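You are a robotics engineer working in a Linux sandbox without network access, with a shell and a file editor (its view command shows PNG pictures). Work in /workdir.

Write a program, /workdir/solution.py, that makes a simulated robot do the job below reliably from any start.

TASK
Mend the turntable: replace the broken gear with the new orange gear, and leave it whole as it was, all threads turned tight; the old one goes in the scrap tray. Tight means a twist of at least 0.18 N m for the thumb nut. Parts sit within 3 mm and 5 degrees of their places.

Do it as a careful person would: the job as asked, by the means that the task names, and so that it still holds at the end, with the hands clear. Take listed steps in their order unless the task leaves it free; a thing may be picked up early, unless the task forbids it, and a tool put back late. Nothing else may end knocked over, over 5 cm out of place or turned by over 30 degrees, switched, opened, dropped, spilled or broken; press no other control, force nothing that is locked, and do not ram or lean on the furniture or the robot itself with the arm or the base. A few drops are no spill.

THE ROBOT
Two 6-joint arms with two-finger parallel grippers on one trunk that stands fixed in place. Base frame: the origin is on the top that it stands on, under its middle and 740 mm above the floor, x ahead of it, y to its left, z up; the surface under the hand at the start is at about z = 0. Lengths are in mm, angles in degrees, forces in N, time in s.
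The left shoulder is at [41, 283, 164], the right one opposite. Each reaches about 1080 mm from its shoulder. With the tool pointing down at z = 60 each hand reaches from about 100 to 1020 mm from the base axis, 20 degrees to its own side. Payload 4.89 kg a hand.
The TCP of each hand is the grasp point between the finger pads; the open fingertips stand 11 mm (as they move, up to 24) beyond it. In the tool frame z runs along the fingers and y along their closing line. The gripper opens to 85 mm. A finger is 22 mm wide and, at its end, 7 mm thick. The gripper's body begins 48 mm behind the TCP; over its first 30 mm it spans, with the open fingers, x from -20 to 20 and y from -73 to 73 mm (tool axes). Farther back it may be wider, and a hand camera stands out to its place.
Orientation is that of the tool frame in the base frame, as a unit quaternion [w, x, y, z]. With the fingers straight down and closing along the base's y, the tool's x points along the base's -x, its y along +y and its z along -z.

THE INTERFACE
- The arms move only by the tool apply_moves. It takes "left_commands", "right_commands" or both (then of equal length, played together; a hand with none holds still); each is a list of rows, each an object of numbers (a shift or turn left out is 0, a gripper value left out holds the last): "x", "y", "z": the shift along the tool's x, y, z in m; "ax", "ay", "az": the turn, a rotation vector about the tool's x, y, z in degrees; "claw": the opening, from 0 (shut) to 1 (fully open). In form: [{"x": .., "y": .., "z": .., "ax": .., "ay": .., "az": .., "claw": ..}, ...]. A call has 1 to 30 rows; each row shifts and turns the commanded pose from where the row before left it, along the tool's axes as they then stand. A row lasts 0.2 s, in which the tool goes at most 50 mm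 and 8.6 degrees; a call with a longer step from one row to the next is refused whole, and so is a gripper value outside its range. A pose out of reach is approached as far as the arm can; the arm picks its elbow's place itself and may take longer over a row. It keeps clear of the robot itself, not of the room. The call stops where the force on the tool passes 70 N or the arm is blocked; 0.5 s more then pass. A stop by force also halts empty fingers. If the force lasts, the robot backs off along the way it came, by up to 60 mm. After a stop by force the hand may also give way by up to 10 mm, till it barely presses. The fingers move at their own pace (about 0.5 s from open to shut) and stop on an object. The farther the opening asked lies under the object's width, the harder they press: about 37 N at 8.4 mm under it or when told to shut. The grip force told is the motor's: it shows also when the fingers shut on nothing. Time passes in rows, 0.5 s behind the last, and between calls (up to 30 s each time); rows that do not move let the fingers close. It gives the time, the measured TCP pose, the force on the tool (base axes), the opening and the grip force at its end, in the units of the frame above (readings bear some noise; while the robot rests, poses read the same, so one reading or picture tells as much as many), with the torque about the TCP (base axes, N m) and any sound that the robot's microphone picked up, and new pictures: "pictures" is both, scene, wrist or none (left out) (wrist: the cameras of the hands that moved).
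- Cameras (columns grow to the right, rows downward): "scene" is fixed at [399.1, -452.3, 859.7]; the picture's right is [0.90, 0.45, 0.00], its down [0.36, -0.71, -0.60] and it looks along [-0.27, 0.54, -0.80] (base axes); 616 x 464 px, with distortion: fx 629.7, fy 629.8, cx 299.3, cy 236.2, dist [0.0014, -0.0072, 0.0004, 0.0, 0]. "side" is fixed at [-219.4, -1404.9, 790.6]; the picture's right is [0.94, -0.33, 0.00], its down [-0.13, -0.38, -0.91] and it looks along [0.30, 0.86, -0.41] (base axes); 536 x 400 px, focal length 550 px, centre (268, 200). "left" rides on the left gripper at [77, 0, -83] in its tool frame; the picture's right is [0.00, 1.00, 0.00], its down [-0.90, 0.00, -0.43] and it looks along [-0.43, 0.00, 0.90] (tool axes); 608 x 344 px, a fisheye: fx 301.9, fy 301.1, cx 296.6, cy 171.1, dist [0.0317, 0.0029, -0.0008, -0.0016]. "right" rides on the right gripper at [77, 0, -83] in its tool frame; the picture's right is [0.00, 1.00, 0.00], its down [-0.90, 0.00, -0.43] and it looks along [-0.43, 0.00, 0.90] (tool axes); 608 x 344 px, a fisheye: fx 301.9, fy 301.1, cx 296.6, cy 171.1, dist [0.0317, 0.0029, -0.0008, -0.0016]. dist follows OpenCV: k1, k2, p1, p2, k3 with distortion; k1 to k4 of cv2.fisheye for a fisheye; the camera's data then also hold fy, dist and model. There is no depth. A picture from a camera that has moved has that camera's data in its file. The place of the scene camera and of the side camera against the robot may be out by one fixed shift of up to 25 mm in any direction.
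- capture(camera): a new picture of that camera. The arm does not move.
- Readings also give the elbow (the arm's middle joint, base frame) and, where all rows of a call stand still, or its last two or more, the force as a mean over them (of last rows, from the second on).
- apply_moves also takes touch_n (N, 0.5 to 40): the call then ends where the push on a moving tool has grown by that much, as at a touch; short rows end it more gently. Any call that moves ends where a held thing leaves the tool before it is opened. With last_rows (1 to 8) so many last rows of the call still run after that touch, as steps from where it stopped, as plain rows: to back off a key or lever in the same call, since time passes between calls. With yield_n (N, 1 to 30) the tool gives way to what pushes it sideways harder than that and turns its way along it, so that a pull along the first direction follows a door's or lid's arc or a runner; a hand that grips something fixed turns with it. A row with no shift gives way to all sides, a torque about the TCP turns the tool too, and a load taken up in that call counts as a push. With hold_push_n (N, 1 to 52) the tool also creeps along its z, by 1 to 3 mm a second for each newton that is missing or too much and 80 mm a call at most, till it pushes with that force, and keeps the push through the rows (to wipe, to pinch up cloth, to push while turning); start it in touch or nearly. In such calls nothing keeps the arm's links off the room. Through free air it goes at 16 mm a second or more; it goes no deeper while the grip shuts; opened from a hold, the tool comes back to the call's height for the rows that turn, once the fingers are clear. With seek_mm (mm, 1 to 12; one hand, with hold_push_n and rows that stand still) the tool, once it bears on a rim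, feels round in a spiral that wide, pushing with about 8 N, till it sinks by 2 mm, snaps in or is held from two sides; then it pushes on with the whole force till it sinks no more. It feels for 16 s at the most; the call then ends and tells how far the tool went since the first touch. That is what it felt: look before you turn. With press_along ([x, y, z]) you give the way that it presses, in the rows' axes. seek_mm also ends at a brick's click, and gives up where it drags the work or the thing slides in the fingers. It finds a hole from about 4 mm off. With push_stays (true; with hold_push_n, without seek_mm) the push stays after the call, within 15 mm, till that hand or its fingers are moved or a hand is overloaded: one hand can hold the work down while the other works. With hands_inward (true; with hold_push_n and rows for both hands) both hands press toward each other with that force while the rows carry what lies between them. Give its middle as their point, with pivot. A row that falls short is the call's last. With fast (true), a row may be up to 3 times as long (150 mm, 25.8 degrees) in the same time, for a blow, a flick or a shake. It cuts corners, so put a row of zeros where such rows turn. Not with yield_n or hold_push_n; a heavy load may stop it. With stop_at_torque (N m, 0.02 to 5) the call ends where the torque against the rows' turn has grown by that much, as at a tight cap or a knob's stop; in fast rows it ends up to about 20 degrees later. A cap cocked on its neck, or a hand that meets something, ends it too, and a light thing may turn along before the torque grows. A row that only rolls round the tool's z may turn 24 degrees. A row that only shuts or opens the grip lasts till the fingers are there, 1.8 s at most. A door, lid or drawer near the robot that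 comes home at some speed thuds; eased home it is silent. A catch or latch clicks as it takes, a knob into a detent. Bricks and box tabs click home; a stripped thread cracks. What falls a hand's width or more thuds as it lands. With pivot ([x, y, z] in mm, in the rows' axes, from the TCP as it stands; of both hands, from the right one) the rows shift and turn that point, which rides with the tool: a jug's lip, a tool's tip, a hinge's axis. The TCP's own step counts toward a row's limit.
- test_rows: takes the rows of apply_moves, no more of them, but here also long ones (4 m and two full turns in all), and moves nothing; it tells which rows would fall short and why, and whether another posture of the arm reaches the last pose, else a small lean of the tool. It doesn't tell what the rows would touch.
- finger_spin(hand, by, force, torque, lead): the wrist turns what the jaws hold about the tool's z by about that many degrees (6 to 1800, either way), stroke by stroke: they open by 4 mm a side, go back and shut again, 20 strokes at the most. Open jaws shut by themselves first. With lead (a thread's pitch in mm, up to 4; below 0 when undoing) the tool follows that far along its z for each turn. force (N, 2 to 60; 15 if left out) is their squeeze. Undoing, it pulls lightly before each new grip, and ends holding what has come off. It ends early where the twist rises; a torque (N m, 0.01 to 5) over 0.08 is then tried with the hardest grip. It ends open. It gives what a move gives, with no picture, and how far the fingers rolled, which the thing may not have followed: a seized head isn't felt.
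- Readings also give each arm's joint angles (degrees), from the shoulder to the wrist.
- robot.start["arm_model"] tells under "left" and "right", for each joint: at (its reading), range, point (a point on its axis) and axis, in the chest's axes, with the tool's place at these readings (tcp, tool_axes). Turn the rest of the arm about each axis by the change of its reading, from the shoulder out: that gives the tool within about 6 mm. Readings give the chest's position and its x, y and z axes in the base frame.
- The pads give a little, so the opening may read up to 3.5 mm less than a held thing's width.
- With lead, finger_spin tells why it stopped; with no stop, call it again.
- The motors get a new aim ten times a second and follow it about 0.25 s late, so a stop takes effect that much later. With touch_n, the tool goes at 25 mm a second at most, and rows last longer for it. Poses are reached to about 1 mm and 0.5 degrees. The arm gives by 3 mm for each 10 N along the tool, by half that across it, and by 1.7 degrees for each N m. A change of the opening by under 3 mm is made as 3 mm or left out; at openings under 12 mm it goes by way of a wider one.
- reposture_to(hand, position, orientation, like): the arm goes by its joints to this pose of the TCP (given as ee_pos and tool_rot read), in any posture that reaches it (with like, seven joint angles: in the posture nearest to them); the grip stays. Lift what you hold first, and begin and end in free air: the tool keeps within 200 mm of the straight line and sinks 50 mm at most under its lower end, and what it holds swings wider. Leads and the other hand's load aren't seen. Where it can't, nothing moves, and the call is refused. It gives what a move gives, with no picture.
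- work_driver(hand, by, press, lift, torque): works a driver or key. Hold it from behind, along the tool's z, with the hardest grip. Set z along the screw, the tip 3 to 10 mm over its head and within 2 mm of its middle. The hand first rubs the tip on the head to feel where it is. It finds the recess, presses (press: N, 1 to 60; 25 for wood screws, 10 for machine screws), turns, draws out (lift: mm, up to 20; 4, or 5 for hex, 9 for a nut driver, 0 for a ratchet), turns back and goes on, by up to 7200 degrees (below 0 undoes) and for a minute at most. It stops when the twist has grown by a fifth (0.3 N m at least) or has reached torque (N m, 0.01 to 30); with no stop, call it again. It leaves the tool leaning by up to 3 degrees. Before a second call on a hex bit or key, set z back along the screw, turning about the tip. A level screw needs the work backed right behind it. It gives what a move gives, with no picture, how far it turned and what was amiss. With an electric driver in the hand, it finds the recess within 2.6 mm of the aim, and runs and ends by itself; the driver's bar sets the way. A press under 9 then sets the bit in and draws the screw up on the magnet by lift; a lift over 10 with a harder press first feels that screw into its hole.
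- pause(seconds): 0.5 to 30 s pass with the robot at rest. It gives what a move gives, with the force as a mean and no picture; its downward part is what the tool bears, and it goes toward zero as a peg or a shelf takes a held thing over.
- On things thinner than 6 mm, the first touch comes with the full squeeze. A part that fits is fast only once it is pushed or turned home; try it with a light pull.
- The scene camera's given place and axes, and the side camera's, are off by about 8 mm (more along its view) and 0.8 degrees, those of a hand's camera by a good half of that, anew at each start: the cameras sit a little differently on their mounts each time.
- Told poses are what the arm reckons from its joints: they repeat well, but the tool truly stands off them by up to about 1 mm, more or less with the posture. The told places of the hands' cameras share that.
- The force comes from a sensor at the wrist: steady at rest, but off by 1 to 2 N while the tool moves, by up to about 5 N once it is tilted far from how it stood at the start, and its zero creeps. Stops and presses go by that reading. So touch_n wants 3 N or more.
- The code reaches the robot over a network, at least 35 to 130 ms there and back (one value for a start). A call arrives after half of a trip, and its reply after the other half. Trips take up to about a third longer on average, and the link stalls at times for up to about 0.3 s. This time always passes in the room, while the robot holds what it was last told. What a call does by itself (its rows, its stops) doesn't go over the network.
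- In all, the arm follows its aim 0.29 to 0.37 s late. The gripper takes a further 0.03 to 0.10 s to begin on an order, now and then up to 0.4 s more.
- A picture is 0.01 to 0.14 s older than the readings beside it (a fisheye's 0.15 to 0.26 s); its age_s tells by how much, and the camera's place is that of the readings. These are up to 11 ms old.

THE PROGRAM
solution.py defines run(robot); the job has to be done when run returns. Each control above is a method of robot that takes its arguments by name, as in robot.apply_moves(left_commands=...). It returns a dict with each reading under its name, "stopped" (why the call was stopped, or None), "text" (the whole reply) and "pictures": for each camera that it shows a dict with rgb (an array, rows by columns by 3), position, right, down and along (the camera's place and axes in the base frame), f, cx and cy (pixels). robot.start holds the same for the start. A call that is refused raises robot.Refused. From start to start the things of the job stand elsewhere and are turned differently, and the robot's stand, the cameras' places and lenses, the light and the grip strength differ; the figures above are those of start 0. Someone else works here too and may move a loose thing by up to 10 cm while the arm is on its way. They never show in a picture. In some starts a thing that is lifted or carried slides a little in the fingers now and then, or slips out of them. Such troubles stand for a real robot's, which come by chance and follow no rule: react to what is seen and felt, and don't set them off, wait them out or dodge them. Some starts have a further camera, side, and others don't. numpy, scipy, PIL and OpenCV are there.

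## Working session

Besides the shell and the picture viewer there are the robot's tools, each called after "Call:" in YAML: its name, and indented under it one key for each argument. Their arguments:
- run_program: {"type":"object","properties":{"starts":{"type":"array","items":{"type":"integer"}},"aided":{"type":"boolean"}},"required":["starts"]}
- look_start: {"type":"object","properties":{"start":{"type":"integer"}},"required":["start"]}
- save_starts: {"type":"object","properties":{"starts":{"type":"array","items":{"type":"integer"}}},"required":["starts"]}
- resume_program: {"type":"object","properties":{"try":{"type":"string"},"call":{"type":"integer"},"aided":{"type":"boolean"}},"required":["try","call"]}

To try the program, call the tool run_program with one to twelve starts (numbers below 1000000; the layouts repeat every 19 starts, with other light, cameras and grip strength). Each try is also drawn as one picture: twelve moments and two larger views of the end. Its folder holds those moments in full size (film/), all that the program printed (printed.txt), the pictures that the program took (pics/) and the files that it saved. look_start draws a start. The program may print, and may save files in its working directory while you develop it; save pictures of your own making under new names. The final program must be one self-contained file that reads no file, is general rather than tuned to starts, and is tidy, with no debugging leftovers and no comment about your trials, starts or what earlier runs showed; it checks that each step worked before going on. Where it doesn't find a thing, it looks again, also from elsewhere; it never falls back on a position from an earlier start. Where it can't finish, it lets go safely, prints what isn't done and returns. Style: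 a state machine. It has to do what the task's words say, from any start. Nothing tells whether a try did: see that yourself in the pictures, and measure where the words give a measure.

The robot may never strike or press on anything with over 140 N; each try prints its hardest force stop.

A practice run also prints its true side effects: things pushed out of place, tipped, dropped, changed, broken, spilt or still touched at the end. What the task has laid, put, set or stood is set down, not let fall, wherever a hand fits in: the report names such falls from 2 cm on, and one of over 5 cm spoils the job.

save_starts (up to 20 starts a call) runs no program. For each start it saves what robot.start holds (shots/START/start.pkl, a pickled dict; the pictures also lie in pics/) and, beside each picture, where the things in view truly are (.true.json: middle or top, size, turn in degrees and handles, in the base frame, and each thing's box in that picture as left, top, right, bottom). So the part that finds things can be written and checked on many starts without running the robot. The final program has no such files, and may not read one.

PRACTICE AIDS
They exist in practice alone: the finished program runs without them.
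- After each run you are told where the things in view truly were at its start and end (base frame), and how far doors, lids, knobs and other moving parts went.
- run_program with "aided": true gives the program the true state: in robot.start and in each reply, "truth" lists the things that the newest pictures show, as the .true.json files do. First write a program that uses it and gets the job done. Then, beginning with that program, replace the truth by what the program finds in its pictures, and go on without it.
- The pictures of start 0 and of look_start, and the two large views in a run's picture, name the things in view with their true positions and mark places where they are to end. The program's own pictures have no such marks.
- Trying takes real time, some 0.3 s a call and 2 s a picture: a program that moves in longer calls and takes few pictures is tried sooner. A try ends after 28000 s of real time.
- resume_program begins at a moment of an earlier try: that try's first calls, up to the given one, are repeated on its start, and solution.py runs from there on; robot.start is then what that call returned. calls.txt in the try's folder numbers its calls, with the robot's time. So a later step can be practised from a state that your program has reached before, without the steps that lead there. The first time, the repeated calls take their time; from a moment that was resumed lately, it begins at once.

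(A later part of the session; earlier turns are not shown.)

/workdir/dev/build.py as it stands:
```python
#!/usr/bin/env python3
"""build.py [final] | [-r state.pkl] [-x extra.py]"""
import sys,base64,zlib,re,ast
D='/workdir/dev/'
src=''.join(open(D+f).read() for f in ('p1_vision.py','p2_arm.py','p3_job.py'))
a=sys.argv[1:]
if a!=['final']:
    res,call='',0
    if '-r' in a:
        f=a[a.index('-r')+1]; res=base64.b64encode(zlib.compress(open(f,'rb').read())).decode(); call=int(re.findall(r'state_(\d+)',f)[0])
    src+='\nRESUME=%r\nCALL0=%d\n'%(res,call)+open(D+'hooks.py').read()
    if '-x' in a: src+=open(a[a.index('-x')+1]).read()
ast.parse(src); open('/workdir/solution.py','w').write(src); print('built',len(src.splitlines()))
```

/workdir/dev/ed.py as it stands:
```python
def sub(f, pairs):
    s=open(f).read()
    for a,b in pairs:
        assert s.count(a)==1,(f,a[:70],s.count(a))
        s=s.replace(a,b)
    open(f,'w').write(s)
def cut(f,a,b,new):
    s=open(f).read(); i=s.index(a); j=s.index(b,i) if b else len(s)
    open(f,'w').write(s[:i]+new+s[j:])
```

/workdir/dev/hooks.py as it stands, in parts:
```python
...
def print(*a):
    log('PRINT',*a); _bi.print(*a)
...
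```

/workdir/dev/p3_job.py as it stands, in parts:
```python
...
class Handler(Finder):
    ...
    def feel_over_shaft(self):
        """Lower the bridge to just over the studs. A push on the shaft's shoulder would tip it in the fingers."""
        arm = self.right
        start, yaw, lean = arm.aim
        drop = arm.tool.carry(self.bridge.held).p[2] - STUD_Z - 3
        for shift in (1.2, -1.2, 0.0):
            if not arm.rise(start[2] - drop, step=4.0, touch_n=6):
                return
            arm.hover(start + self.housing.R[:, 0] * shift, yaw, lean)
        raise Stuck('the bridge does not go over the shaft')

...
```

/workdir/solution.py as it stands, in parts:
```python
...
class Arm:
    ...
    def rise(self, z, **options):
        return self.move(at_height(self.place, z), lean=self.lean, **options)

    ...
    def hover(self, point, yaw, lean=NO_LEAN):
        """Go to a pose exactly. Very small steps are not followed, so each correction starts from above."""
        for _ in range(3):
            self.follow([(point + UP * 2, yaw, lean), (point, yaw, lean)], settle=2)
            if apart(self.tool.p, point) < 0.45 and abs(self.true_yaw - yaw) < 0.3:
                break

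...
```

```bash
cd /workdir/dev; cat p2_arm.py
```

```text
# ---------------------------------------------------------------- the arms

FINGERS_DOWN = np.diag([-1.0, 1.0, -1.0])
NO_LEAN = np.zeros(3)
SHOULDER_Z, UPPER_ARM, FOREARM, WRIST_OFFSET, WRIST_TWIST = 164.0, 425.0, 392.0, 133.0, 163.0
CAMERA_BACK, FINGER_HALF = 77.0, 11.0
OPEN = 85.0
FOLDED_Z, PARKED_PLANE, MAST_CLEAR_X = 480.0, -110.0, 105.0


class Stuck(Exception):
    """A step did not work; it may be tried again."""


def lost(part, why):
    """Mark a part as astray, so that it is looked for afresh, and give the setback to raise."""
    part.astray = True
    return Stuck(f'the {part.name} {why}')


class Arm:
    """One arm. Its aim is the pose that the robot was last told: a place, a yaw and a lean."""

    def __init__(self, robot, side):
        self.robot, self.side = robot, side
        self.outward = 1 if side == 'left' else -1
        self.base = np.array([60.0, 420.0 * self.outward, 0.0])
        self.mount = self.part = None
        self.gripped = 0.0
        self.read(robot.start)
        self.adopt()

    def read(self, reply):
        def value(name):
            return reply[f'{self.side}_{name}']

        w, x, y, z = value('tool_rot')
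        self.tool = Pose(np.array(value('ee_pos'), float), Rotation.from_quat([x, y, z, w]).as_matrix())
        self.force = np.array(reply.get(f'{self.side}_mean force', value('ft_force')), float)
        self.twist = value('moment')[2]
        self.opening = value('grip_width')
        self.joints = value('joint angles')
        rough = self.outward * (self.joints[6] - self.joints[0])
        self.true_yaw = rough + wrap(bearing(self.tool.R[:, 1]) - 90 - rough)

    def adopt(self):
        """Take the measured pose as the aim."""
        self.place, self.yaw = self.tool.p.copy(), self.true_yaw
        self.lean = self.yaw_and_lean(self.tool.R)[1]

    @staticmethod
    def axes(yaw, lean=NO_LEAN):
        return turn(lean) @ turn(UP * yaw) @ FINGERS_DOWN

    def pitched(self, yaw, pitch):
        """The tool's axes when it leans about its closing line; a positive pitch lifts the camera."""
        return self.axes(yaw, heading(yaw + 90) * pitch)

    def yaw_and_lean(self, axes):
        yaw = bearing(axes[:, 1]) - 90
        return yaw, Rotation.from_matrix(axes @ self.axes(yaw).T).as_rotvec(degrees=True)

    def plane(self, point):
        """The bearing of the arm's plane with the hand over this point; the wrist twists about it."""
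        reach = max(apart(point, self.base), WRIST_OFFSET)
        return bearing(point - self.base) + self.outward * math.degrees(math.asin(WRIST_OFFSET / reach))

    def allowed(self, point, yaw, period=360.0, near=None):
        """Of the yaws that differ from this one by whole periods, the nearest that the wrist allows."""
        plane = self.plane(point)
        options = sorted(yaw + period * np.arange(-30, 31), key=lambda y: abs(y - (self.yaw if near is None else near)))
        return next((y for y in options if abs(y - plane) <= WRIST_TWIST + 5), plane + wrap(yaw - plane))

    def within_reach(self, point):
        """A point near this one that is clear of the mast, and neither close to the arm's base nor far from it."""
        point = np.maximum(point, [MAST_CLEAR_X, -np.inf, -np.inf])
        reach = apart(point, self.base)
        farthest = 100 + math.sqrt(790 ** 2 - (point[2] + 78) ** 2)
        return at_height(self.base + (point - self.base) * np.clip(reach, 280, farthest) / reach, point[2])

    def wrist(self, tool):
        """Points along the wrist, from its last joint to its first."""
        joint = tool.at((0, 0, -242))
        out = heading(self.plane(joint) + 90 * self.outward)
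        back = np.cross(out, tool.R[:, 2]) * self.outward
        bend = joint + 100 * back / np.linalg.norm(back)
        return np.array([joint, bend, bend + out * 70, bend + out * 140])

    def forearm(self, wrist):
        """Points along the forearm, from the wrist's first joint to the elbow."""
        span = self.base + UP * SHOULDER_Z - wrist
        length = np.linalg.norm(span)
        bend = math.acos(np.clip((FOREARM ** 2 + length ** 2 - UPPER_ARM ** 2) / (2 * FOREARM * length), -1, 1))
        along = turn(heading(bearing(span) - 90) * math.degrees(bend)) @ span / length
        return wrist + np.outer([70, 140, 210], along)

    def reaches(self, point, yaw, lean):
        wrist = self.wrist(Pose(point, self.axes(yaw, lean)))
        return np.linalg.norm(wrist[1] - self.base - UP * SHOULDER_Z) < 800 and apart(wrist[0], self.base) > 240

    def balls(self, point, yaw, lean, opening):
        """The hand, the wrist and the forearm as spheres: rows of x, y, z and radius."""
        tool, tip, half = Pose(point, self.axes(yaw, lean)), fingertip(opening), opening / 2
        hand = [(0, 0, -90, 42), (0, 0, -135, 45), (45, 0, -105, 20), (CAMERA_BACK, 0, -92, 28)]
        for s in (-1, 1):
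            hand += [(-7, s * (half + 4), tip - 5, 5), (7, s * (half + 4), tip - 5, 5),
                     (0, s * (half + 8), tip - 24, 13), (0, s * (half + 18), tip - 48, 19), (0, s * 50, -65, 23)]
        hand = np.array(hand, float)
        hand[:, :3] = tool.at(hand[:, :3])
        wrist = self.wrist(tool)
        return np.vstack([hand, [(*centre, 60) for centre in (*wrist, *self.forearm(wrist[-1]))]])

    def rows(self, path):
        rows, place, axes = [], self.place, self.axes(self.yaw, self.lean)
        for next_place, yaw, lean in path:
            shift = (next_place - place) @ axes / 1000
            rotvec = Rotation.from_matrix(axes.T @ self.axes(yaw, lean)).as_rotvec(degrees=True)
            rows.append(dict(zip(('x', 'y', 'z', 'ax', 'ay', 'az'), map(float, (*shift, *rotvec)))))
            place, axes = next_place, self.axes(yaw, lean)
        return rows

    @property
    def aim(self):
        return self.place, self.yaw, self.lean

    @staticmethod
    def between(start, end, step, swing=8.0):
        """Even steps from one (place, yaw, lean) to another."""
        angle = abs(end[1] - start[1]) + np.linalg.norm(end[2] - start[2])
        count = max(1, math.ceil(np.linalg.norm(end[0] - start[0]) / step), math.ceil(angle / swing))
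        return [tuple(a + (b - a) * t for a, b in zip(start, end)) for t in np.arange(1, count + 1) / count]

    def way(self, point, yaw, lean):
        """A level way from the aim to over a point. The tool leans only at its ends."""
        there = at_height(point, self.place[2])
        stops = [self.aim, (self.place, self.yaw, NO_LEAN), (there, yaw, NO_LEAN), (there, yaw, lean)]
        if max(np.linalg.norm(self.lean), np.linalg.norm(lean)) < 5:
            del stops[1:3]
        return [self.aim] + [pose for start, end in zip(stops, stops[1:]) for pose in self.between(start, end, 28.0)]

    def call(self, control, **arguments):
        try:
            reply = control(**arguments)
        except self.robot.Refused as refusal:
            raise Stuck(f'the robot refused a move: {refusal}') from refusal
        self.read(reply)
        return reply['stopped']

    def send(self, rows, **options):
        return self.call(self.robot.apply_moves, **{f'{self.side}_commands': rows}, **options)

    def follow(self, path, opening=None, settle=0, **options):
        """Go along a path of (place, yaw, lean). Returns True if it was stopped on the way."""
        path = path + path[-1:] * settle
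        for first in range(0, len(path), 30):
            piece = path[first:first + 30]
            rows = self.rows(piece)
            if opening is not None:
                rows[0]['claw'] = opening / OPEN
            stopped = self.send(rows, **options)
            self.update_aim(piece, stopped, 'hold_push_n' in options)
            self.check_hold()
            if stopped:
                return True
        return False

    def update_aim(self, path, stopped, pushed):
        start = self.place
        self.place, self.yaw, self.lean = path[-1]
        way = self.place - start
        if stopped:
            self.yaw = self.true_yaw
            if np.linalg.norm(way) > 0.01:
                self.place = start + way * np.clip((self.tool.p - start) @ way / (way @ way), 0, 1)
        if pushed:
            self.place = at_height(self.place, self.tool.p[2] - 0.3 * self.force[2])
        if np.linalg.norm(self.tool.p - self.place) > 6 or abs(self.true_yaw - self.yaw) > 3:
            self.adopt()
        elif np.linalg.norm(self.force) < 2.5 and not stopped:
            self.place = self.place + min(0.35 + np.linalg.norm(way) / 250, 0.9) * (self.tool.p - self.place)
            self.yaw += 0.3 * (self.true_yaw - self.yaw)

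    def check_hold(self):
        if self.part is not None and self.opening < self.gripped - 8:
            part, self.part = self.part, None
            part.pose = self.tool.carry(part.held)
            raise lost(part, 'slipped from the fingers')

    def glide(self, path, opening=None, settle=0, **options):
        """Go along a path to its end."""
        if self.follow(path, opening, settle, **options) or np.linalg.norm(self.tool.p - path[-1][0]) > 6:
            raise Stuck(f'the {self.side} hand did not get to {np.round(path[-1][0])}')

    def move(self, point, yaw=None, lean=NO_LEAN, step=45.0, **options):
        """Go in a straight line. Returns True if a touch that was asked for ended it early."""
        path = self.between(self.aim, (np.array(point, float), self.yaw if yaw is None else yaw, lean), step)
        if 'touch_n' in options:
            return self.follow(path, **options)
        self.glide(path, **options)
        return False

    def rise(self, z, **options):
        return self.move(at_height(self.place, z), lean=self.lean, **options)

    def roll(self, yaw, climb=0.0, swing=23.9, **options):
        """Turn about the tool's own axis. Returns True if it was stopped on the way."""
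        return self.follow(self.between(self.aim, (self.place + UP * climb, yaw, self.lean), 45.0, swing), **options)

    def folded(self, plane):
        """The hand's place when the arm is drawn in, high over its base."""
        return self.base + heading(plane) * 170 + heading(plane - 90 * self.outward) * WRIST_OFFSET + UP * FOLDED_Z

    def swing(self, plane):
        """Draw the arm in and turn it about its base."""
        start = self.plane(self.place)
        self.rise(FOLDED_Z)
        self.move(self.folded(start), start)
        planes = np.linspace(start, plane, 2 + int(abs(plane - start) / 7))[1:]
        self.glide([(self.folded(p), p, NO_LEAN) for p in planes])

    def raise_elbow(self):
        """An arm that stands elbow down, its base turned away from the hand, swings over into the usual posture."""
        turned = -self.outward * self.joints[0]
        if abs(wrap(turned - self.plane(self.place))) > 90:
            plane = float(np.clip(turned, PARKED_PLANE, -PARKED_PLANE))
            x, y, z, w = Rotation.from_matrix(self.axes(plane)).as_quat().tolist()
            self.rise(FOLDED_Z)
            self.call(self.robot.reposture_to, hand=self.side, position=self.folded(plane).tolist(),
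                      orientation=[w, x, y, z], like=[-self.outward * plane, -45, 0, 100, 55, 90, 0])
            self.adopt()
            self.swing(0.0)

    def hover(self, point, yaw, lean=NO_LEAN):
        """Go to a pose exactly. Very small steps are not followed, so each correction starts from above."""
        for _ in range(3):
            self.follow([(point + UP * 2, yaw, lean), (point, yaw, lean)], settle=2)
            if apart(self.tool.p, point) < 0.45 and abs(self.true_yaw - yaw) < 0.3:
                break

    def grip(self, opening, settle=0):
        self.follow([self.aim], opening, settle)

    def view(self):
        picture = self.robot.capture(camera=self.side)['pictures'][self.side]
        return View(picture, self.tool, self.opening, self.mount)


# ---------------------------------------------------------------- the table

class Table:
    """A plan of the table: where bare mat was seen, and where the leaflet stands."""

    def __init__(self):
        self.grid = Grid((360, 0), (420, 700), 4.0)
        self.points = self.grid.points
        self.mat, self.paper = (np.zeros(self.points.shape[:2], bool) for _ in range(2))

    def note(self, view, housing):
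        """Enter a picture. A steep view of a place replaces what was known of it; small gleams are no paper."""
        eye = view.camera.p
        slant = np.linalg.norm(self.points[..., :2] - eye[:2], axis=-1) / eye[2]
        seen = view.shows(self.points) & (slant < 1.8)
        for z in (0, 50, 85, 120):
            crossing = housing.local(eye + (self.points - eye) * (1 - z / eye[2]))
            seen &= (np.abs(crossing[..., 0]) > 118) | (np.abs(crossing[..., 1]) > (60 if z < 60 else 78))
        rgb = view.colours(self.points)
        mat = ndimage.binary_closing(is_colour(rgb, 'mat'), np.ones((3, 3)))
        paper = ndimage.binary_opening(is_colour(rgb, 'paper') & seen, np.ones((4, 4)))
        self.mat = np.where(seen & (slant < 0.8), mat, self.mat | (seen & mat))
        patches, _ = ndimage.label((self.paper | paper) & ~self.mat)
        self.paper = (patches > 0) & (np.bincount(patches.ravel())[patches] > 150)

    def disc(self, centre, radius):
        return np.linalg.norm(self.points[..., :2] - centre[:2], axis=-1) <= radius + 2

    def box(self, pose, half):
        return np.all(np.abs(pose.local(self.points)[..., :2]) <= np.add(half, 2), axis=-1)

    def footprint(self, solid):
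        sides = ConvexHull(solid[:, :2]).equations
        return np.all(self.points[..., :2] @ sides[:, :2].T + sides[:, 2] <= 2, axis=-1)

    def leaflet_heights(self):
        """The leaflet leans back: from its front edge it rises 2 mm for each mm."""
        heights, row = np.zeros(self.mat.shape), np.zeros(self.mat.shape[1])
        for i in np.nonzero(self.points[:, 0, 0] > 250)[0]:
            behind = ~self.mat[i] & (self.paper[i] | (row > 0))
            heights[i] = row = np.where(behind, np.clip(row + 2 * self.grid.cell, 15, 270), 0)
        return ndimage.maximum_filter1d(heights, 15, axis=1)

    def far_edge(self):
        """Where the mat ends; a wall may stand behind it."""
        rows = np.nonzero(self.mat.sum(1) >= 20)[0]
        return self.points[rows[-1] if len(rows) else -1, 0, 0]

    def heights(self, housing, tray, parts):
        """How high things stand at each point of the plan."""
        shapes = [(self.disc(np.zeros(2), 75), 130), (self.disc(np.array([60, 420]), 78), 240),
                  (self.disc(np.array([60, -420]), 78), 150), (self.points[..., 0] > max(self.far_edge(), 680), 600)]
        if housing is not None:
            shapes += [(self.box(housing, PLATE_HALF), PLATE_Z), (self.box(housing, (70, 28)), TEETH_Z),
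                       (self.box(housing, (97, 7)), STUD_Z), (self.disc(housing.at((SHAFT_U, 0, 0)), 10), SHAFT_Z)]
        if tray is not None:
            whole = self.box(tray, TRAY_HALF)
            shapes += [(whole, TRAY_FLOOR), (whole & ~self.box(tray, (46, 36)), TRAY_RIM)]
        for part in parts:
            solids = [part.pose.at(solid) for solid in part.solids]
            shapes += [(self.footprint(solid), solid[:, 2].max()) for solid in solids]
        return np.max([self.leaflet_heights(), *(mask * height for mask, height in shapes)], axis=0)

    def free_room(self, heights):
        """How far each point of the plan lies from anything but bare mat."""
        return ndimage.distance_transform_edt(self.mat & (heights == 0)) * self.grid.cell

    def columns(self, heights, balls):
        """For the things near some spheres: their level distances from each sphere, and their heights."""
        low, high = balls[:, :2].min(0) - 120, balls[:, :2].max(0) + 120
        near = (heights > 0) & np.all((self.points[..., :2] > low) & (self.points[..., :2] < high), axis=-1)
        return np.linalg.norm(balls[:, None, :2] - self.points[near][:, :2], axis=-1), heights[near]

    def clearance(self, heights, balls):
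        level, tops = self.columns(heights, balls)
        return np.min(np.hypot(level, np.maximum(balls[:, 2:3] - tops, 0)) - balls[:, 3:], initial=100.0)

    def lift_needed(self, heights, balls, margin):
        """How far the spheres must rise to clear everything by this margin."""
        level, tops = self.columns(heights, balls)
        room = (balls[:, 3:] + margin) ** 2 - level ** 2
        return np.max(np.where(room > 0, tops + np.sqrt(np.abs(room)) - balls[:, 2:3], 0), initial=0.0)
```

```bash
cd /workdir/dev; python3 - <<'E'
from ed import sub
sub('p3_job.py',[("""        for shift in (1.2, -1.2, 0.0):
            if not arm.rise(start[2] - drop, step=4.0, touch_n=6):
                return
            arm.hover(start + self.housing.R[:, 0] * shift, yaw, lean)
""","""        for along, across in ((1.2, 0), (-1.2, 0), (0, 1.0), (0, -1.0), (0, 0)):
            if not arm.rise(start[2] - drop, step=4.0, touch_n=6):
                return
            arm.hover(start + self.housing.R @ [along, across, 0], yaw, lean)
""")])
E
python3 build.py final; python3 lint.py; wc -l /workdir/solution.py; head -40 /workdir/solution.py; grep -n "hook\|open(\|log" /workdir/solution.py | head
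```

```text
built 1885
undefined set()
self attrs set()
unused []
long [] lines 1885
1885 /workdir/solution.py
"""Mend the turntable: take it apart, swap the broken gear for the new one, put it together again.

Lengths are in mm and angles in degrees, in the robot's base frame unless said otherwise.
"""
import math
from dataclasses import dataclass, field
from itertools import combinations, product

import cv2
import numpy as np
from scipy import ndimage
from scipy.optimize import least_squares
from scipy.spatial import ConvexHull
from scipy.spatial.transform import Rotation

UP = np.array([0.0, 0.0, 1.0])

# The turntable, along its bridge from the middle of the housing (u) and above the table (z).
PLATE_HALF, PLATE_Z = (107.3, 49.8), 50.0
PINION_U, PIN_U, SHAFT_U, STUD_U = -43.2, -6.8, 40.0, 90.0
TEETH_Z, PIN_Z, STUD_Z, SHAFT_Z = 62.0, 87.0, 98.0, 120.0
PINION_TEETH, GEAR_TEETH, TEAL_TEETH = 10, 14, 18
BRIDGE_HALF = (104.0, 18.0)
DOT_RINGS, DOT_HEIGHT = (57.25, 40.3), 6.6
THREAD_PITCH, THREAD_START = 1.0, 6.5
TRAY_HALF, TRAY_FLOOR, TRAY_RIM = (54.5, 44.5), 4.0, 22.0


# ---------------------------------------------------------------- geometry

def wrap(angle, period=360.0):
    return (angle + period / 2) % period - period / 2


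def turn(rotvec):
    return Rotation.from_rotvec(rotvec, degrees=True).as_matrix()


def heading(angle):
    return np.array([math.cos(math.radians(angle)), math.sin(math.radians(angle)), 0.0])
265:    red, blue = np.log(rgb[..., 0] / rgb[..., 1]), np.log(rgb[..., 2] / rgb[..., 1])
394:    ground = cv2.morphologyEx(cv2.GaussianBlur(grey, (0, 0), 1.0), cv2.MORPH_OPEN, disc_kernel(27))
531:    before, hole, after = np.log(rgb[:, 2] / rgb[:, 1])
546:        ground = cv2.morphologyEx(cv2.GaussianBlur(grey, (0, 0), 1.0), cv2.MORPH_CLOSE, disc_kernel(19))
586:        self.mask = ndimage.binary_fill_holes(cv2.morphologyEx(mask.astype(np.uint8), cv2.MORPH_CLOSE, disc))
```

Call:
run_program:
  starts: [93,94,95,96,97,98,99,100,101,102,103,104]

```text
start 93: the program ran to its end; ended at 812 s after 405 calls; force stops 0; side effects: none; picture: runs/028_start93/film.png
truly, at the start (base frame, mm): teal gear middle [270.0, 90.0, 85.0], turned -90.0 degrees; orange gear middle [391.0, 335.0, 13.0], turned 26.0 degrees; blue bridge middle [270.0, 50.0, 82.0], turned -90.0 degrees; dotted platter middle [270.0, 90.0, 120.0], turned -90.0 degrees; thumb nut middle [270.0, 140.0, 94.0], turned -90.0 degrees; thumb nut middle [270.0, -40.0, 94.0], turned -90.0 degrees; broken gear middle [270.0, 43.0, 63.0], turned -90.0 degrees; scrap tray top [333.0, -195.0, 4.0], turned -93.0 degrees; leaflet middle [617.0, -19.0, 133.0], turned -110.0 degrees; filament spool middle [620.0, 610.0, 32.0], turned -90.0 degrees; scrap tray middle [333.0, -195.0, 11.0], turned -93.0 degrees; turntable housing middle [270.0, 50.0, 49.0], turned -90.0 degrees
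truly, at the end (base frame, mm): teal gear middle [269.0, 89.0, 85.0], turned -90.0 degrees; orange gear middle [269.0, 42.0, 63.0], turned 12.0 degrees; blue bridge middle [269.0, 49.0, 81.0], turned -91.0 degrees; dotted platter middle [269.0, 90.0, 120.0], turned -89.0 degrees; thumb nut middle [270.0, 139.0, 94.0], turned 23.0 degrees; thumb nut middle [268.0, -41.0, 94.0], turned 7.0 degrees; broken gear middle [333.0, -197.0, 17.0], turned -90.0 degrees; scrap tray top [333.0, -195.0, 4.0], turned -93.0 degrees; turntable housing middle [269.0, 49.0, 49.0], turned -91.0 degrees; scrap tray middle [333.0, -195.0, 11.0], turned -93.0 degrees; leaflet middle [617.0, -19.0, 133.0], turned -110.0 degrees

start 94: the program ran to its end; ended at 846 s after 401 calls; force stops 0; side effects: none; picture: runs/028_start94/film.png
truly, at the start (base frame, mm): teal gear middle [320.0, 140.0, 85.0], turned -90.0 degrees; orange gear middle [212.0, 276.0, 13.0], turned 173.0 degrees; blue bridge middle [320.0, 100.0, 82.0], turned -90.0 degrees; dotted platter middle [320.0, 140.0, 120.0], turned -90.0 degrees; thumb nut middle [320.0, 190.0, 94.0], turned -90.0 degrees; thumb nut middle [320.0, 10.0, 94.0], turned -90.0 degrees; broken gear middle [320.0, 93.0, 63.0], turned -90.0 degrees; scrap tray top [451.0, -196.0, 4.0], turned -54.0 degrees; filament spool middle [670.0, 660.0, 32.0], turned -90.0 degrees; scrap tray middle [451.0, -196.0, 11.0], turned -54.0 degrees; leaflet middle [558.0, 121.0, 133.0], turned -78.0 degrees; turntable housing middle [320.0, 100.0, 49.0], turned -90.0 degrees
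truly, at the end (base frame, mm): teal gear middle [318.0, 140.0, 85.0], turned -90.0 degrees; orange gear middle [319.0, 93.0, 63.0], turned 168.0 degrees; blue bridge middle [318.0, 100.0, 81.0], turned -90.0 degrees; dotted platter middle [318.0, 140.0, 120.0], turned -90.0 degrees; thumb nut middle [318.0, 190.0, 94.0], turned 3.0 degrees; thumb nut middle [319.0, 10.0, 94.0], turned 22.0 degrees; broken gear middle [450.0, -196.0, 17.0], turned -79.0 degrees; scrap tray top [451.0, -196.0, 4.0], turned -54.0 degrees; turntable housing middle [319.0, 100.0, 49.0], turned -90.0 degrees; leaflet middle [558.0, 121.0, 133.0], turned -78.0 degrees

start 95: the program ran to its end; ended at 901 s after 421 calls; force stops 0; side effects: none; picture: runs/028_start95/film.png
truly, at the start (base frame, mm): teal gear middle [220.0, 40.0, 85.0], turned -90.0 degrees; orange gear middle [257.0, 164.0, 13.0], turned -169.0 degrees; blue bridge middle [220.0, 0.0, 82.0], turned -90.0 degrees; dotted platter middle [220.0, 40.0, 120.0], turned -90.0 degrees; thumb nut middle [220.0, -90.0, 94.0], turned -90.0 degrees; broken gear middle [220.0, -7.0, 63.0], turned -90.0 degrees; scrap tray top [150.0, -212.0, 4.0], turned -98.0 degrees; leaflet middle [525.0, -102.0, 133.0], turned -77.0 degrees
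truly, at the end (base frame, mm): teal gear middle [219.0, 40.0, 85.0], turned -90.0 degrees; orange gear middle [220.0, -7.0, 63.0], turned 169.0 degrees; blue bridge middle [220.0, -1.0, 81.0], turned -89.0 degrees; dotted platter middle [219.0, 40.0, 120.0], turned -89.0 degrees; thumb nut middle [220.0, -90.0, 94.0], turned -35.0 degrees; broken gear middle [153.0, -208.0, 17.0], turned -90.0 degrees; scrap tray top [151.0, -210.0, 4.0], turned -98.0 degrees; turntable housing middle [220.0, 0.0, 49.0], turned -90.0 degrees; scrap tray middle [151.0, -210.0, 11.0], turned -98.0 degrees; leaflet middle [525.0, -102.0, 133.0], turned -77.0 degrees

start 96: the program ran to its end; ended at 921 s after 440 calls; force stops 0; side effects: none; picture: runs/028_start96/film.png
truly, at the start (base frame, mm): teal gear middle [270.0, 90.0, 85.0], turned -90.0 degrees; orange gear middle [167.0, 192.0, 13.0], turned 16.0 degrees; blue bridge middle [270.0, 50.0, 82.0], turned -90.0 degrees; dotted platter middle [270.0, 90.0, 120.0], turned -90.0 degrees; thumb nut middle [270.0, -40.0, 94.0], turned -90.0 degrees; broken gear middle [270.0, 43.0, 63.0], turned -90.0 degrees; scrap tray top [281.0, -199.0, 4.0], turned -108.0 degrees; leaflet middle [565.0, 105.0, 133.0], turned -80.0 degrees; filament spool middle [620.0, 610.0, 32.0], turned -90.0 degrees; scrap tray middle [281.0, -199.0, 11.0], turned -108.0 degrees; turntable housing middle [270.0, 50.0, 49.0], turned -90.0 degrees
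truly, at the end (base frame, mm): teal gear middle [269.0, 90.0, 85.0], turned -92.0 degrees; orange gear middle [269.0, 43.0, 63.0], turned 16.0 degrees; blue bridge middle [269.0, 50.0, 81.0], turned -90.0 degrees; dotted platter middle [269.0, 90.0, 120.0], turned -92.0 degrees; thumb nut middle [269.0, -40.0, 94.0], turned -125.0 degrees; broken gear middle [282.0, -198.0, 17.0], turned -90.0 degrees; scrap tray top [281.0, -199.0, 4.0], turned -108.0 degrees; turntable housing middle [269.0, 50.0, 49.0], turned -90.0 degrees; leaflet middle [565.0, 105.0, 133.0], turned -80.0 degrees; scrap tray middle [281.0, -199.0, 11.0], turned -108.0 degrees
fit the bridge: the bridge does not go over the shaft

start 97: the program ran to its end; ended at 826 s after 406 calls; force stops 0; side effects: none; picture: runs/028_start97/film.png
truly, at the start (base frame, mm): teal gear middle [220.0, 240.0, 85.0], turned -90.0 degrees; orange gear middle [410.0, 268.0, 13.0], turned 159.0 degrees; blue bridge middle [220.0, 200.0, 82.0], turned -90.0 degrees; dotted platter middle [220.0, 240.0, 120.0], turned -90.0 degrees; thumb nut middle [220.0, 110.0, 94.0], turned -90.0 degrees; broken gear middle [220.0, 193.0, 63.0], turned -90.0 degrees; scrap tray top [306.0, -93.0, 4.0], turned -92.0 degrees; leaflet middle [563.0, 110.0, 133.0], turned -91.0 degrees; scrap tray middle [306.0, -93.0, 11.0], turned -92.0 degrees; turntable housing middle [220.0, 200.0, 49.0], turned -90.0 degrees
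truly, at the end (base frame, mm): teal gear middle [219.0, 240.0, 85.0], turned -89.0 degrees; orange gear middle [219.0, 193.0, 63.0], turned 167.0 degrees; blue bridge middle [219.0, 199.0, 81.0], turned -90.0 degrees; dotted platter middle [219.0, 240.0, 120.0], turned -90.0 degrees; thumb nut middle [220.0, 109.0, 94.0], turned -53.0 degrees; broken gear middle [306.0, -95.0, 17.0], turned -90.0 degrees; scrap tray top [306.0, -93.0, 4.0], turned -92.0 degrees; turntable housing middle [220.0, 199.0, 49.0], turned -90.0 degrees; leaflet middle [563.0, 110.0, 133.0], turned -91.0 degrees

start 98: the program ran to its end; ended at 947 s after 456 calls; force stops 0; side effects: none; picture: runs/028_start98/film.png
truly, at the start (base frame, mm): teal gear middle [220.0, 190.0, 85.0], turned -90.0 degrees; orange gear middle [259.0, 347.0, 13.0], turned -142.0 degrees; blue bridge middle [220.0, 150.0, 82.0], turned -90.0 degrees; dotted platter middle [220.0, 190.0, 120.0], turned -90.0 degrees; thumb nut middle [220.0, 240.0, 94.0], turned -90.0 degrees; thumb nut middle [220.0, 60.0, 94.0], turned -90.0 degrees; broken gear middle [220.0, 143.0, 63.0], turned -90.0 degrees; scrap tray top [277.0, -88.0, 4.0], turned -110.0 degrees; filament spool middle [570.0, 710.0, 32.0], turned -90.0 degrees; leaflet middle [483.0, 257.0, 133.0], turned -91.0 degrees; turntable housing middle [220.0, 150.0, 49.0], turned -90.0 degrees; scrap tray middle [277.0, -88.0, 11.0], turned -110.0 degrees
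truly, at the end (base frame, mm): teal gear middle [219.0, 189.0, 85.0], turned -89.0 degrees; orange gear middle [219.0, 143.0, 63.0], turned -141.0 degrees; blue bridge middle [219.0, 149.0, 81.0], turned -90.0 degrees; dotted platter middle [219.0, 190.0, 120.0], turned -90.0 degrees; thumb nut middle [220.0, 239.0, 94.0], turned -44.0 degrees; thumb nut middle [219.0, 59.0, 94.0], turned -58.0 degrees; broken gear middle [277.0, -88.0, 17.0], turned -90.0 degrees; scrap tray top [277.0, -88.0, 4.0], turned -110.0 degrees; turntable housing middle [219.0, 149.0, 49.0], turned -90.0 degrees; leaflet middle [483.0, 257.0, 133.0], turned -91.0 degrees; scrap tray middle [277.0, -88.0, 11.0], turned -110.0 degrees
take off the platter: the platter slipped from the fingers
fit the bridge: the bridge slipped from the fingers

start 99: the program ran to its end; ended at 845 s after 398 calls; force stops 0; side effects: none; picture: runs/028_start99/film.png
truly, at the start (base frame, mm): teal gear middle [270.0, 190.0, 85.0], turned -90.0 degrees; orange gear middle [130.0, 304.0, 13.0], turned -179.0 degrees; blue bridge middle [270.0, 150.0, 82.0], turned -90.0 degrees; dotted platter middle [270.0, 190.0, 120.0], turned -90.0 degrees; thumb nut middle [270.0, 240.0, 94.0], turned -90.0 degrees; thumb nut middle [270.0, 60.0, 94.0], turned -90.0 degrees; broken gear middle [270.0, 143.0, 63.0], turned -90.0 degrees; scrap tray top [354.0, -194.0, 4.0], turned -74.0 degrees; leaflet middle [523.0, 206.0, 133.0], turned -91.0 degrees; turntable housing middle [270.0, 150.0, 49.0], turned -90.0 degrees; filament spool middle [620.0, 710.0, 32.0], turned -90.0 degrees; scrap tray middle [354.0, -194.0, 11.0], turned -74.0 degrees
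truly, at the end (base frame, mm): teal gear middle [269.0, 190.0, 85.0], turned -90.0 degrees; orange gear middle [270.0, 142.0, 63.0], turned 169.0 degrees; blue bridge middle [270.0, 150.0, 81.0], turned -90.0 degrees; dotted platter middle [269.0, 190.0, 120.0], turned -90.0 degrees; thumb nut middle [269.0, 239.0, 94.0], turned -61.0 degrees; thumb nut middle [269.0, 59.0, 94.0], turned 32.0 degrees; broken gear middle [357.0, -193.0, 17.0], turned -90.0 degrees; scrap tray top [354.0, -194.0, 4.0], turned -74.0 degrees; turntable housing middle [269.0, 149.0, 49.0], turned -90.0 degrees; leaflet middle [523.0, 206.0, 133.0], turned -91.0 degrees

start 100: the program ran to its end; ended at 900 s after 419 calls; force stops 0; side effects: none; picture: runs/028_start100/film.png
truly, at the start (base frame, mm): teal gear middle [220.0, 40.0, 85.0], turned -90.0 degrees; orange gear middle [293.0, 187.0, 13.0], turned -90.0 degrees; blue bridge middle [220.0, 0.0, 82.0], turned -90.0 degrees; dotted platter middle [220.0, 40.0, 120.0], turned -90.0 degrees; thumb nut middle [220.0, -90.0, 94.0], turned -90.0 degrees; broken gear middle [220.0, -7.0, 63.0], turned -90.0 degrees; scrap tray top [166.0, -210.0, 4.0], turned -103.0 degrees; leaflet middle [496.0, -22.0, 133.0], turned -76.0 degrees; turntable housing middle [220.0, 0.0, 49.0], turned -90.0 degrees; stepper motor middle [600.0, -580.0, 31.0], turned -75.0 degrees
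truly, at the end (base frame, mm): teal gear middle [220.0, 39.0, 85.0], turned -95.0 degrees; orange gear middle [219.0, -8.0, 63.0], turned -113.0 degrees; blue bridge middle [219.0, -1.0, 81.0], turned -90.0 degrees; dotted platter middle [220.0, 39.0, 120.0], turned -90.0 degrees; thumb nut middle [218.0, -91.0, 94.0], turned -41.0 degrees; broken gear middle [167.0, -206.0, 17.0], turned -91.0 degrees; scrap tray top [166.0, -208.0, 4.0], turned -103.0 degrees; turntable housing middle [219.0, -1.0, 49.0], turned -90.0 degrees; leaflet middle [496.0, -22.0, 133.0], turned -76.0 degrees; scrap tray middle [166.0, -208.0, 11.0], turned -103.0 degrees
fit the bridge: the fingers missed the bridge

start 101: the program ran to its end; ended at 840 s after 405 calls; force stops 0; side effects: none; picture: runs/028_start101/film.png
truly, at the start (base frame, mm): teal gear middle [320.0, 90.0, 85.0], turned -90.0 degrees; orange gear middle [441.0, 109.0, 13.0], turned 62.0 degrees; blue bridge middle [320.0, 50.0, 82.0], turned -90.0 degrees; dotted platter middle [320.0, 90.0, 120.0], turned -90.0 degrees; thumb nut middle [320.0, 140.0, 94.0], turned -90.0 degrees; thumb nut middle [320.0, -40.0, 94.0], turned -90.0 degrees; broken gear middle [320.0, 43.0, 63.0], turned -90.0 degrees; scrap tray top [378.0, -149.0, 4.0], turned -166.0 degrees; leaflet middle [648.0, 30.0, 133.0], turned -106.0 degrees; scrap tray middle [378.0, -149.0, 11.0], turned -166.0 degrees; stepper motor middle [700.0, -530.0, 31.0], turned -75.0 degrees; filament spool middle [670.0, 610.0, 32.0], turned -90.0 degrees; turntable housing middle [320.0, 50.0, 49.0], turned -90.0 degrees
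truly, at the end (base frame, mm): teal gear middle [320.0, 90.0, 85.0], turned -91.0 degrees; orange gear middle [320.0, 42.0, 63.0], turned 118.0 degrees; blue bridge middle [320.0, 49.0, 81.0], turned -90.0 degrees; dotted platter middle [320.0, 90.0, 120.0], turned -90.0 degrees; thumb nut middle [320.0, 139.0, 94.0], turned -3.0 degrees; thumb nut middle [319.0, -41.0, 94.0], turned -26.0 degrees; broken gear middle [381.0, -148.0, 17.0], turned -90.0 degrees; scrap tray top [378.0, -149.0, 4.0], turned -166.0 degrees; turntable housing middle [319.0, 49.0, 49.0], turned -90.0 degrees; scrap tray middle [378.0, -149.0, 11.0], turned -166.0 degrees; leaflet middle [648.0, 30.0, 133.0], turned -106.0 degrees

start 102: the program ran to its end; ended at 830 s after 401 calls; force stops 0; side effects: none; picture: runs/028_start102/film.png
truly, at the start (base frame, mm): teal gear middle [270.0, 190.0, 85.0], turned -90.0 degrees; orange gear middle [315.0, 364.0, 13.0], turned -131.0 degrees; blue bridge middle [270.0, 150.0, 82.0], turned -90.0 degrees; dotted platter middle [270.0, 190.0, 120.0], turned -90.0 degrees; thumb nut middle [270.0, 240.0, 94.0], turned -90.0 degrees; thumb nut middle [270.0, 60.0, 94.0], turned -90.0 degrees; broken gear middle [270.0, 143.0, 63.0], turned -90.0 degrees; scrap tray top [417.0, -167.0, 4.0], turned -113.0 degrees; leaflet middle [593.0, 205.0, 133.0], turned -108.0 degrees; scrap tray middle [417.0, -167.0, 11.0], turned -113.0 degrees; turntable housing middle [270.0, 150.0, 49.0], turned -90.0 degrees; filament spool middle [620.0, 710.0, 32.0], turned -90.0 degrees
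truly, at the end (base frame, mm): teal gear middle [270.0, 190.0, 85.0], turned -90.0 degrees; orange gear middle [269.0, 143.0, 63.0], turned -142.0 degrees; blue bridge middle [269.0, 150.0, 81.0], turned -90.0 degrees; dotted platter middle [269.0, 190.0, 120.0], turned -90.0 degrees; thumb nut middle [270.0, 240.0, 94.0], turned 24.0 degrees; thumb nut middle [269.0, 60.0, 94.0], turned 15.0 degrees; broken gear middle [418.0, -166.0, 17.0], turned -90.0 degrees; scrap tray top [418.0, -167.0, 4.0], turned -113.0 degrees; turntable housing middle [269.0, 150.0, 49.0], turned -90.0 degrees; leaflet middle [593.0, 205.0, 133.0], turned -108.0 degrees

start 103: the program ran to its end; ended at 883 s after 425 calls; force stops 0; side effects: none; picture: runs/028_start103/film.png
truly, at the start (base frame, mm): teal gear middle [320.0, 90.0, 85.0], turned -90.0 degrees; orange gear middle [539.0, 299.0, 13.0], turned -60.0 degrees; blue bridge middle [320.0, 50.0, 82.0], turned -90.0 degrees; dotted platter middle [320.0, 90.0, 120.0], turned -90.0 degrees; thumb nut middle [320.0, 140.0, 94.0], turned -90.0 degrees; thumb nut middle [320.0, -40.0, 94.0], turned -90.0 degrees; broken gear middle [320.0, 43.0, 63.0], turned -90.0 degrees; scrap tray top [366.0, -142.0, 4.0], turned -62.0 degrees; leaflet middle [674.0, -56.0, 133.0], turned -92.0 degrees; filament spool middle [670.0, 610.0, 32.0], turned -90.0 degrees; scrap tray middle [366.0, -142.0, 11.0], turned -62.0 degrees
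truly, at the end (base frame, mm): teal gear middle [319.0, 90.0, 85.0], turned -90.0 degrees; orange gear middle [320.0, 43.0, 63.0], turned 91.0 degrees; blue bridge middle [320.0, 50.0, 81.0], turned -90.0 degrees; dotted platter middle [319.0, 90.0, 120.0], turned -90.0 degrees; thumb nut middle [320.0, 139.0, 94.0], turned 19.0 degrees; thumb nut middle [319.0, -41.0, 94.0], turned 5.0 degrees; broken gear middle [365.0, -141.0, 17.0], turned -90.0 degrees; scrap tray top [366.0, -142.0, 4.0], turned -62.0 degrees; turntable housing middle [319.0, 49.0, 49.0], turned -90.0 degrees; scrap tray middle [366.0, -142.0, 11.0], turned -62.0 degrees; leaflet middle [674.0, -56.0, 133.0], turned -92.0 degrees
fit the new gear: the fingers missed the new gear

start 104: the program ran to its end; ended at 839 s after 403 calls; force stops 0; side effects: none; picture: runs/028_start104/film.png
truly, at the start (base frame, mm): teal gear middle [220.0, 90.0, 85.0], turned -90.0 degrees; orange gear middle [272.0, 286.0, 13.0], turned 53.0 degrees; blue bridge middle [220.0, 50.0, 82.0], turned -90.0 degrees; dotted platter middle [220.0, 90.0, 120.0], turned -90.0 degrees; thumb nut middle [220.0, -40.0, 94.0], turned -90.0 degrees; broken gear middle [220.0, 43.0, 63.0], turned -90.0 degrees; scrap tray top [341.0, -241.0, 4.0], turned -117.0 degrees; leaflet middle [502.0, 70.0, 133.0], turned -87.0 degrees; scrap tray middle [341.0, -241.0, 11.0], turned -117.0 degrees; turntable housing middle [220.0, 50.0, 49.0], turned -90.0 degrees
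truly, at the end (base frame, mm): teal gear middle [220.0, 90.0, 85.0], turned -90.0 degrees; orange gear middle [220.0, 43.0, 63.0], turned 90.0 degrees; blue bridge middle [220.0, 50.0, 81.0], turned -90.0 degrees; dotted platter middle [220.0, 90.0, 120.0], turned -90.0 degrees; thumb nut middle [220.0, -40.0, 94.0], turned -64.0 degrees; broken gear middle [341.0, -240.0, 17.0], turned -90.0 degrees; scrap tray top [341.0, -241.0, 4.0], turned -117.0 degrees; turntable housing middle [220.0, 50.0, 49.0], turned -90.0 degrees; leaflet middle [502.0, 70.0, 133.0], turned -87.0 degrees
```

```bash
cd /workdir; ls runs/028_start100 runs/028_start100/film; cat runs/028_start100/printed.txt; tail -32 runs/028_start100/calls.txt | cut -c1-220; grep -n "HEX_OUTLINE =" -A3 dev/p1_vision.py
```

```text
runs/028_start100:
calls.txt
film
film.png
pics
printed.txt
solution.py

runs/028_start100/film:
00_0s.png
01_43s.png
02_73s.png
03_116s.png
04_168s.png
05_213s.png
06_302s.png
07_374s.png
08_518s.png
09_720s.png
10_804s.png
11_900s.png
fit the bridge: the fingers missed the bridge
388 832.8 s apply_moves
389 833.0 s capture
390 839.1 s apply_moves
391 839.2 s capture
392 841.0 s apply_moves
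393 841.1 s capture
394 847.3 s apply_moves
395 847.4 s capture
396 851.5 s apply_moves
397 851.6 s capture
398 853.3 s apply_moves
399 854.3 s apply_moves
400 855.8 s apply_moves
401 857.6 s apply_moves
402 859.2 s apply_moves
403 860.3 s apply_moves
404 861.5 s apply_moves
405 864.8 s apply_moves
406 864.9 s capture
407 866.0 s apply_moves
408 867.5 s apply_moves
409 869.5 s apply_moves
410 886.9 s apply_moves
411 888.0 s apply_moves
412 892.0 s apply_moves
413 893.7 s apply_moves
414 895.3 s apply_moves
415 896.2 s apply_moves
416 897.9 s apply_moves
417 898.0 s capture
418 899.4 s apply_moves
419 900.3 s apply_moves
113:HEX_OUTLINE = polygon(np.array([heading(30 + 60 * k)[:2] * 7.4 for k in range(6)]), 0.0, 1.0)
114-TRAY_OUTLINE = rectangle(TRAY_HALF, TRAY_RIM, 5.0)
115-PLATTER_DOTS = np.array([heading(30 * k + 15 * ring) * DOT_RINGS[ring] + UP * DOT_HEIGHT
116-                         for ring in (0, 1) for k in range(12)])
```

View /workdir/runs/028_start100/film.png

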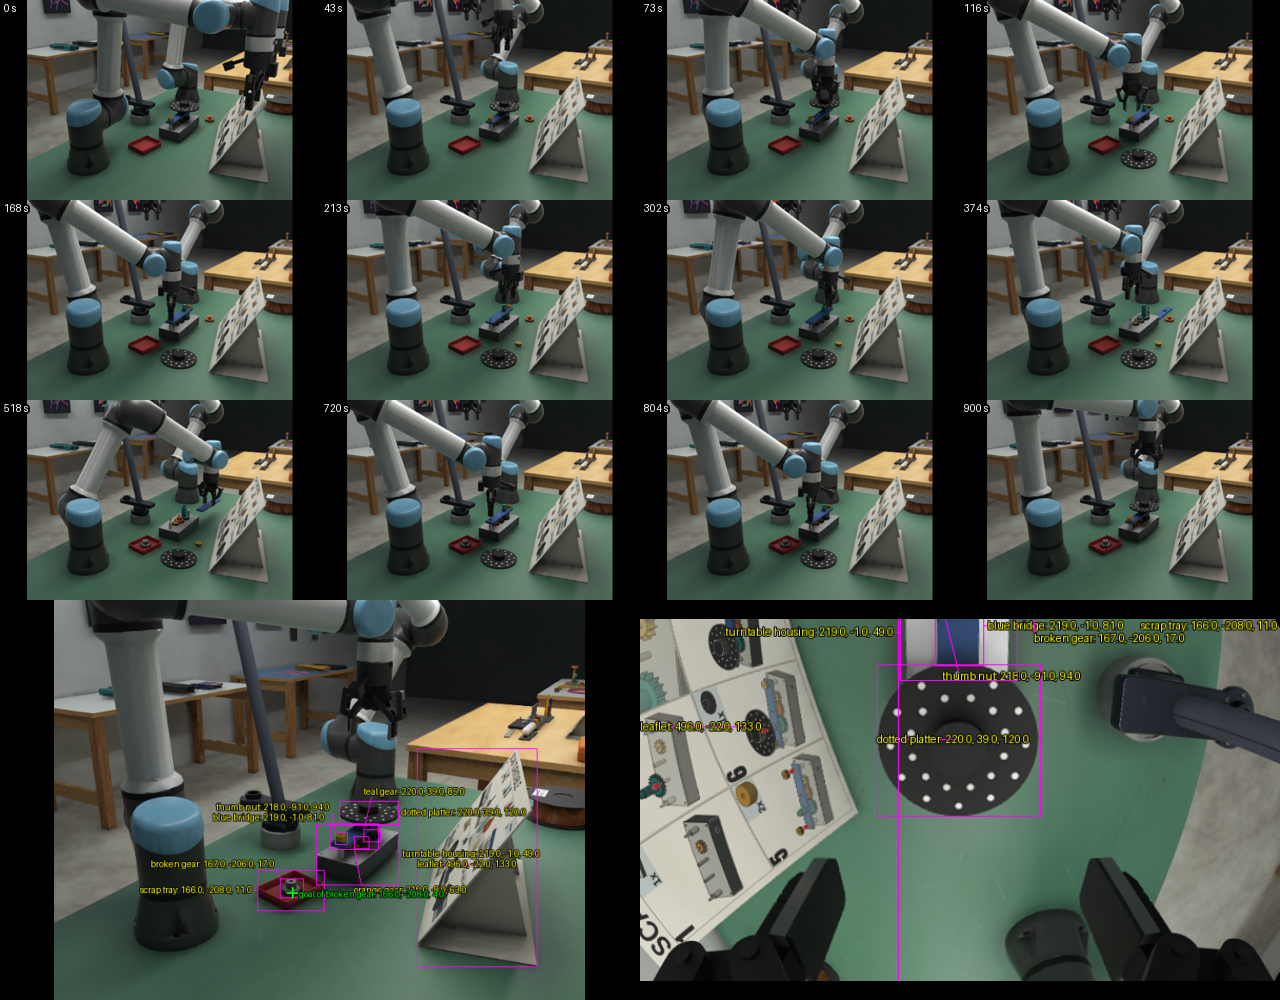

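```bash
cd /workdir; cp solution.py dev/final_b.py; cat > solution.py <<'E'
def run(robot):
    def show(tag):
        r = robot.capture(camera='scene')
        t = r.get('truth')
        out = []
        for x in (t if isinstance(t, list) else t.values()):
            s = str(x)
            if any(k in s for k in ('teal', 'platter', 'orange')):
                out.append(s[:260])
        print(tag, r.get('right_moment'), r.get('right_grip_width'))
        for o in out: print('   ', o)
    print(robot.start['right_ee_pos'], robot.start['right_grip_width'])
    show('start')
    for az in (4, 4, 4, 4, -4, -4, -4, -4, -4, -4, -4, -4):
        robot.apply_moves(right_commands=[{'az': az / 2}, {'az': az / 2}, {}, {}])
        show(az)
E
```

```text
(no output)
```

Call:
resume_program:
  try: "028_start100"
  call: 413
  aided: true

```text
start 100: the program ran to its end; ended at 914 s after 25 calls; force stops 0; side effects: tt platter is still touched; picture: runs/029_start100/film.png
truly, at the start (base frame, mm): teal gear middle [220.0, 40.0, 85.0], turned -90.0 degrees; orange gear middle [293.0, 187.0, 13.0], turned -90.0 degrees; blue bridge middle [220.0, 0.0, 82.0], turned -90.0 degrees; dotted platter middle [220.0, 40.0, 120.0], turned -90.0 degrees; thumb nut middle [220.0, -90.0, 94.0], turned -90.0 degrees; broken gear middle [220.0, -7.0, 63.0], turned -90.0 degrees; scrap tray top [166.0, -210.0, 4.0], turned -103.0 degrees; leaflet middle [496.0, -22.0, 133.0], turned -76.0 degrees; turntable housing middle [220.0, 0.0, 49.0], turned -90.0 degrees; stepper motor middle [600.0, -580.0, 31.0], turned -75.0 degrees
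truly, at the end (base frame, mm): teal gear middle [219.0, 40.0, 85.0], turned -82.0 degrees; orange gear middle [220.0, -8.0, 63.0], turned -121.0 degrees; blue bridge middle [219.0, -1.0, 81.0], turned -90.0 degrees; dotted platter middle [219.0, 40.0, 120.0], turned -74.0 degrees; thumb nut middle [218.0, -91.0, 94.0], turned -41.0 degrees; broken gear middle [167.0, -206.0, 17.0], turned -91.0 degrees; scrap tray top [166.0, -208.0, 4.0], turned -103.0 degrees; turntable housing middle [219.0, -1.0, 49.0], turned -90.0 degrees; leaflet middle [496.0, -22.0, 133.0], turned -76.0 degrees; scrap tray middle [166.0, -208.0, 11.0], turned -103.0 degrees
0.0]}
    {'name': 'orange gear', 'centre': [219.0, -8.0, 63.0], 'size': [47.0, 46.0, 26.0], 'yaw': -113.0, 'tilt': 0, 'foot_top_z': [50.0, 76.0]}
    {'name': 'dotted platter', 'centre': [219.0, 40.0, 120.0], 'size': [136.0, 136.0, 25.0], 'yaw': -94.0, 'tilt': 0, 'foot_top_z': [107.0, 132.0]}
-4 None None
    {'name': 'teal gear', 'centre': [219.0, 40.0, 85.0], 'size': [55.0, 56.0, 70.0], 'yaw': -95.0, 'tilt': 0, 'foot_top_z': [50.0, 120.0]}
    {'name': 'orange gear', 'centre': [219.0, -8.0, 63.0], 'size': [47.0, 46.0, 26.0], 'yaw': -113.0, 'tilt': 0, 'foot_top_z': [50.0, 76.0]}
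    {'name': 'dotted platter', 'centre': [219.0, 40.0, 120.0], 'size': [136.0, 136.0, 25.0], 'yaw': -90.0, 'tilt': 0, 'foot_top_z': [107.0, 132.0]}
-4 None None
    {'name': 'teal gear', 'centre': [219.0, 40.0, 85.0], 'size': [55.0, 56.0, 70.0], 'yaw': -91.0, 'tilt': 0, 'foot_top_z': [50.0, 120.0]}
    {'name': 'orange gear', 'centre': [219.0, -8.0, 63.0], 'size': [47.0, 46.0, 26.0], 'yaw': -113.0, 'tilt': 0, 'foot_top_z': [50.0, 76.0]}
    {'name': 'dotted platter', 'centre': [219.0, 40.0, 120.0], 'size': [136.0, 136.0, 25.0], 'yaw': -86.0, 'tilt': 0, 'foot_top_z': [107.0, 132.0]}
-4 None None
    {'name': 'teal gear', 'centre': [219.0, 40.0, 85.0], 'size': [55.0, 56.0, 70.0], 'yaw': -88.0, 'tilt': 0, 'foot_top_z': [50.0, 120.0]}
    {'name': 'orange gear', 'centre': [219.0, -8.0, 63.0], 'size': [47.0, 46.0, 26.0], 'yaw': -116.0, 'tilt': 0, 'foot_top_z': [50.0, 76.0]}
    {'name': 'dotted platter', 'centre': [219.0, 40.0, 120.0], 'size': [136.0, 136.0, 25.0], 'yaw': -82.0, 'tilt': 0, 'foot_top_z': [106.0, 133.0]}
-4 None None
    {'name': 'teal gear', 'centre': [219.0, 40.0, 85.0], 'size': [55.0, 56.0, 70.0], 'yaw': -84.0, 'tilt': 0, 'foot_top_z': [50.0, 120.0]}
    {'name': 'orange gear', 'centre': [219.0, -8.0, 63.0], 'size': [47.0, 46.0, 26.0], 'yaw': -120.0, 'tilt': 0, 'foot_top_z': [50.0, 76.0]}
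    {'name': 'dotted platter', 'centre': [219.0, 40.0, 120.0], 'size': [136.0, 136.0, 25.0], 'yaw': -78.0, 'tilt': 0, 'foot_top_z': [107.0, 133.0]}
-4 None None
    {'name': 'teal gear', 'centre': [219.0, 40.0, 85.0], 'size': [55.0, 56.0, 70.0], 'yaw': -82.0, 'tilt': 0, 'foot_top_z': [50.0, 120.0]}
    {'name': 'orange gear', 'centre': [220.0, -8.0, 63.0], 'size': [47.0, 46.0, 26.0], 'yaw': -121.0, 'tilt': 0, 'foot_top_z': [50.0, 76.0]}
    {'name': 'dotted platter', 'centre': [219.0, 40.0, 120.0], 'size': [136.0, 136.0, 25.0], 'yaw': -74.0, 'tilt': 0, 'foot_top_z': [107.0, 133.0]}
```

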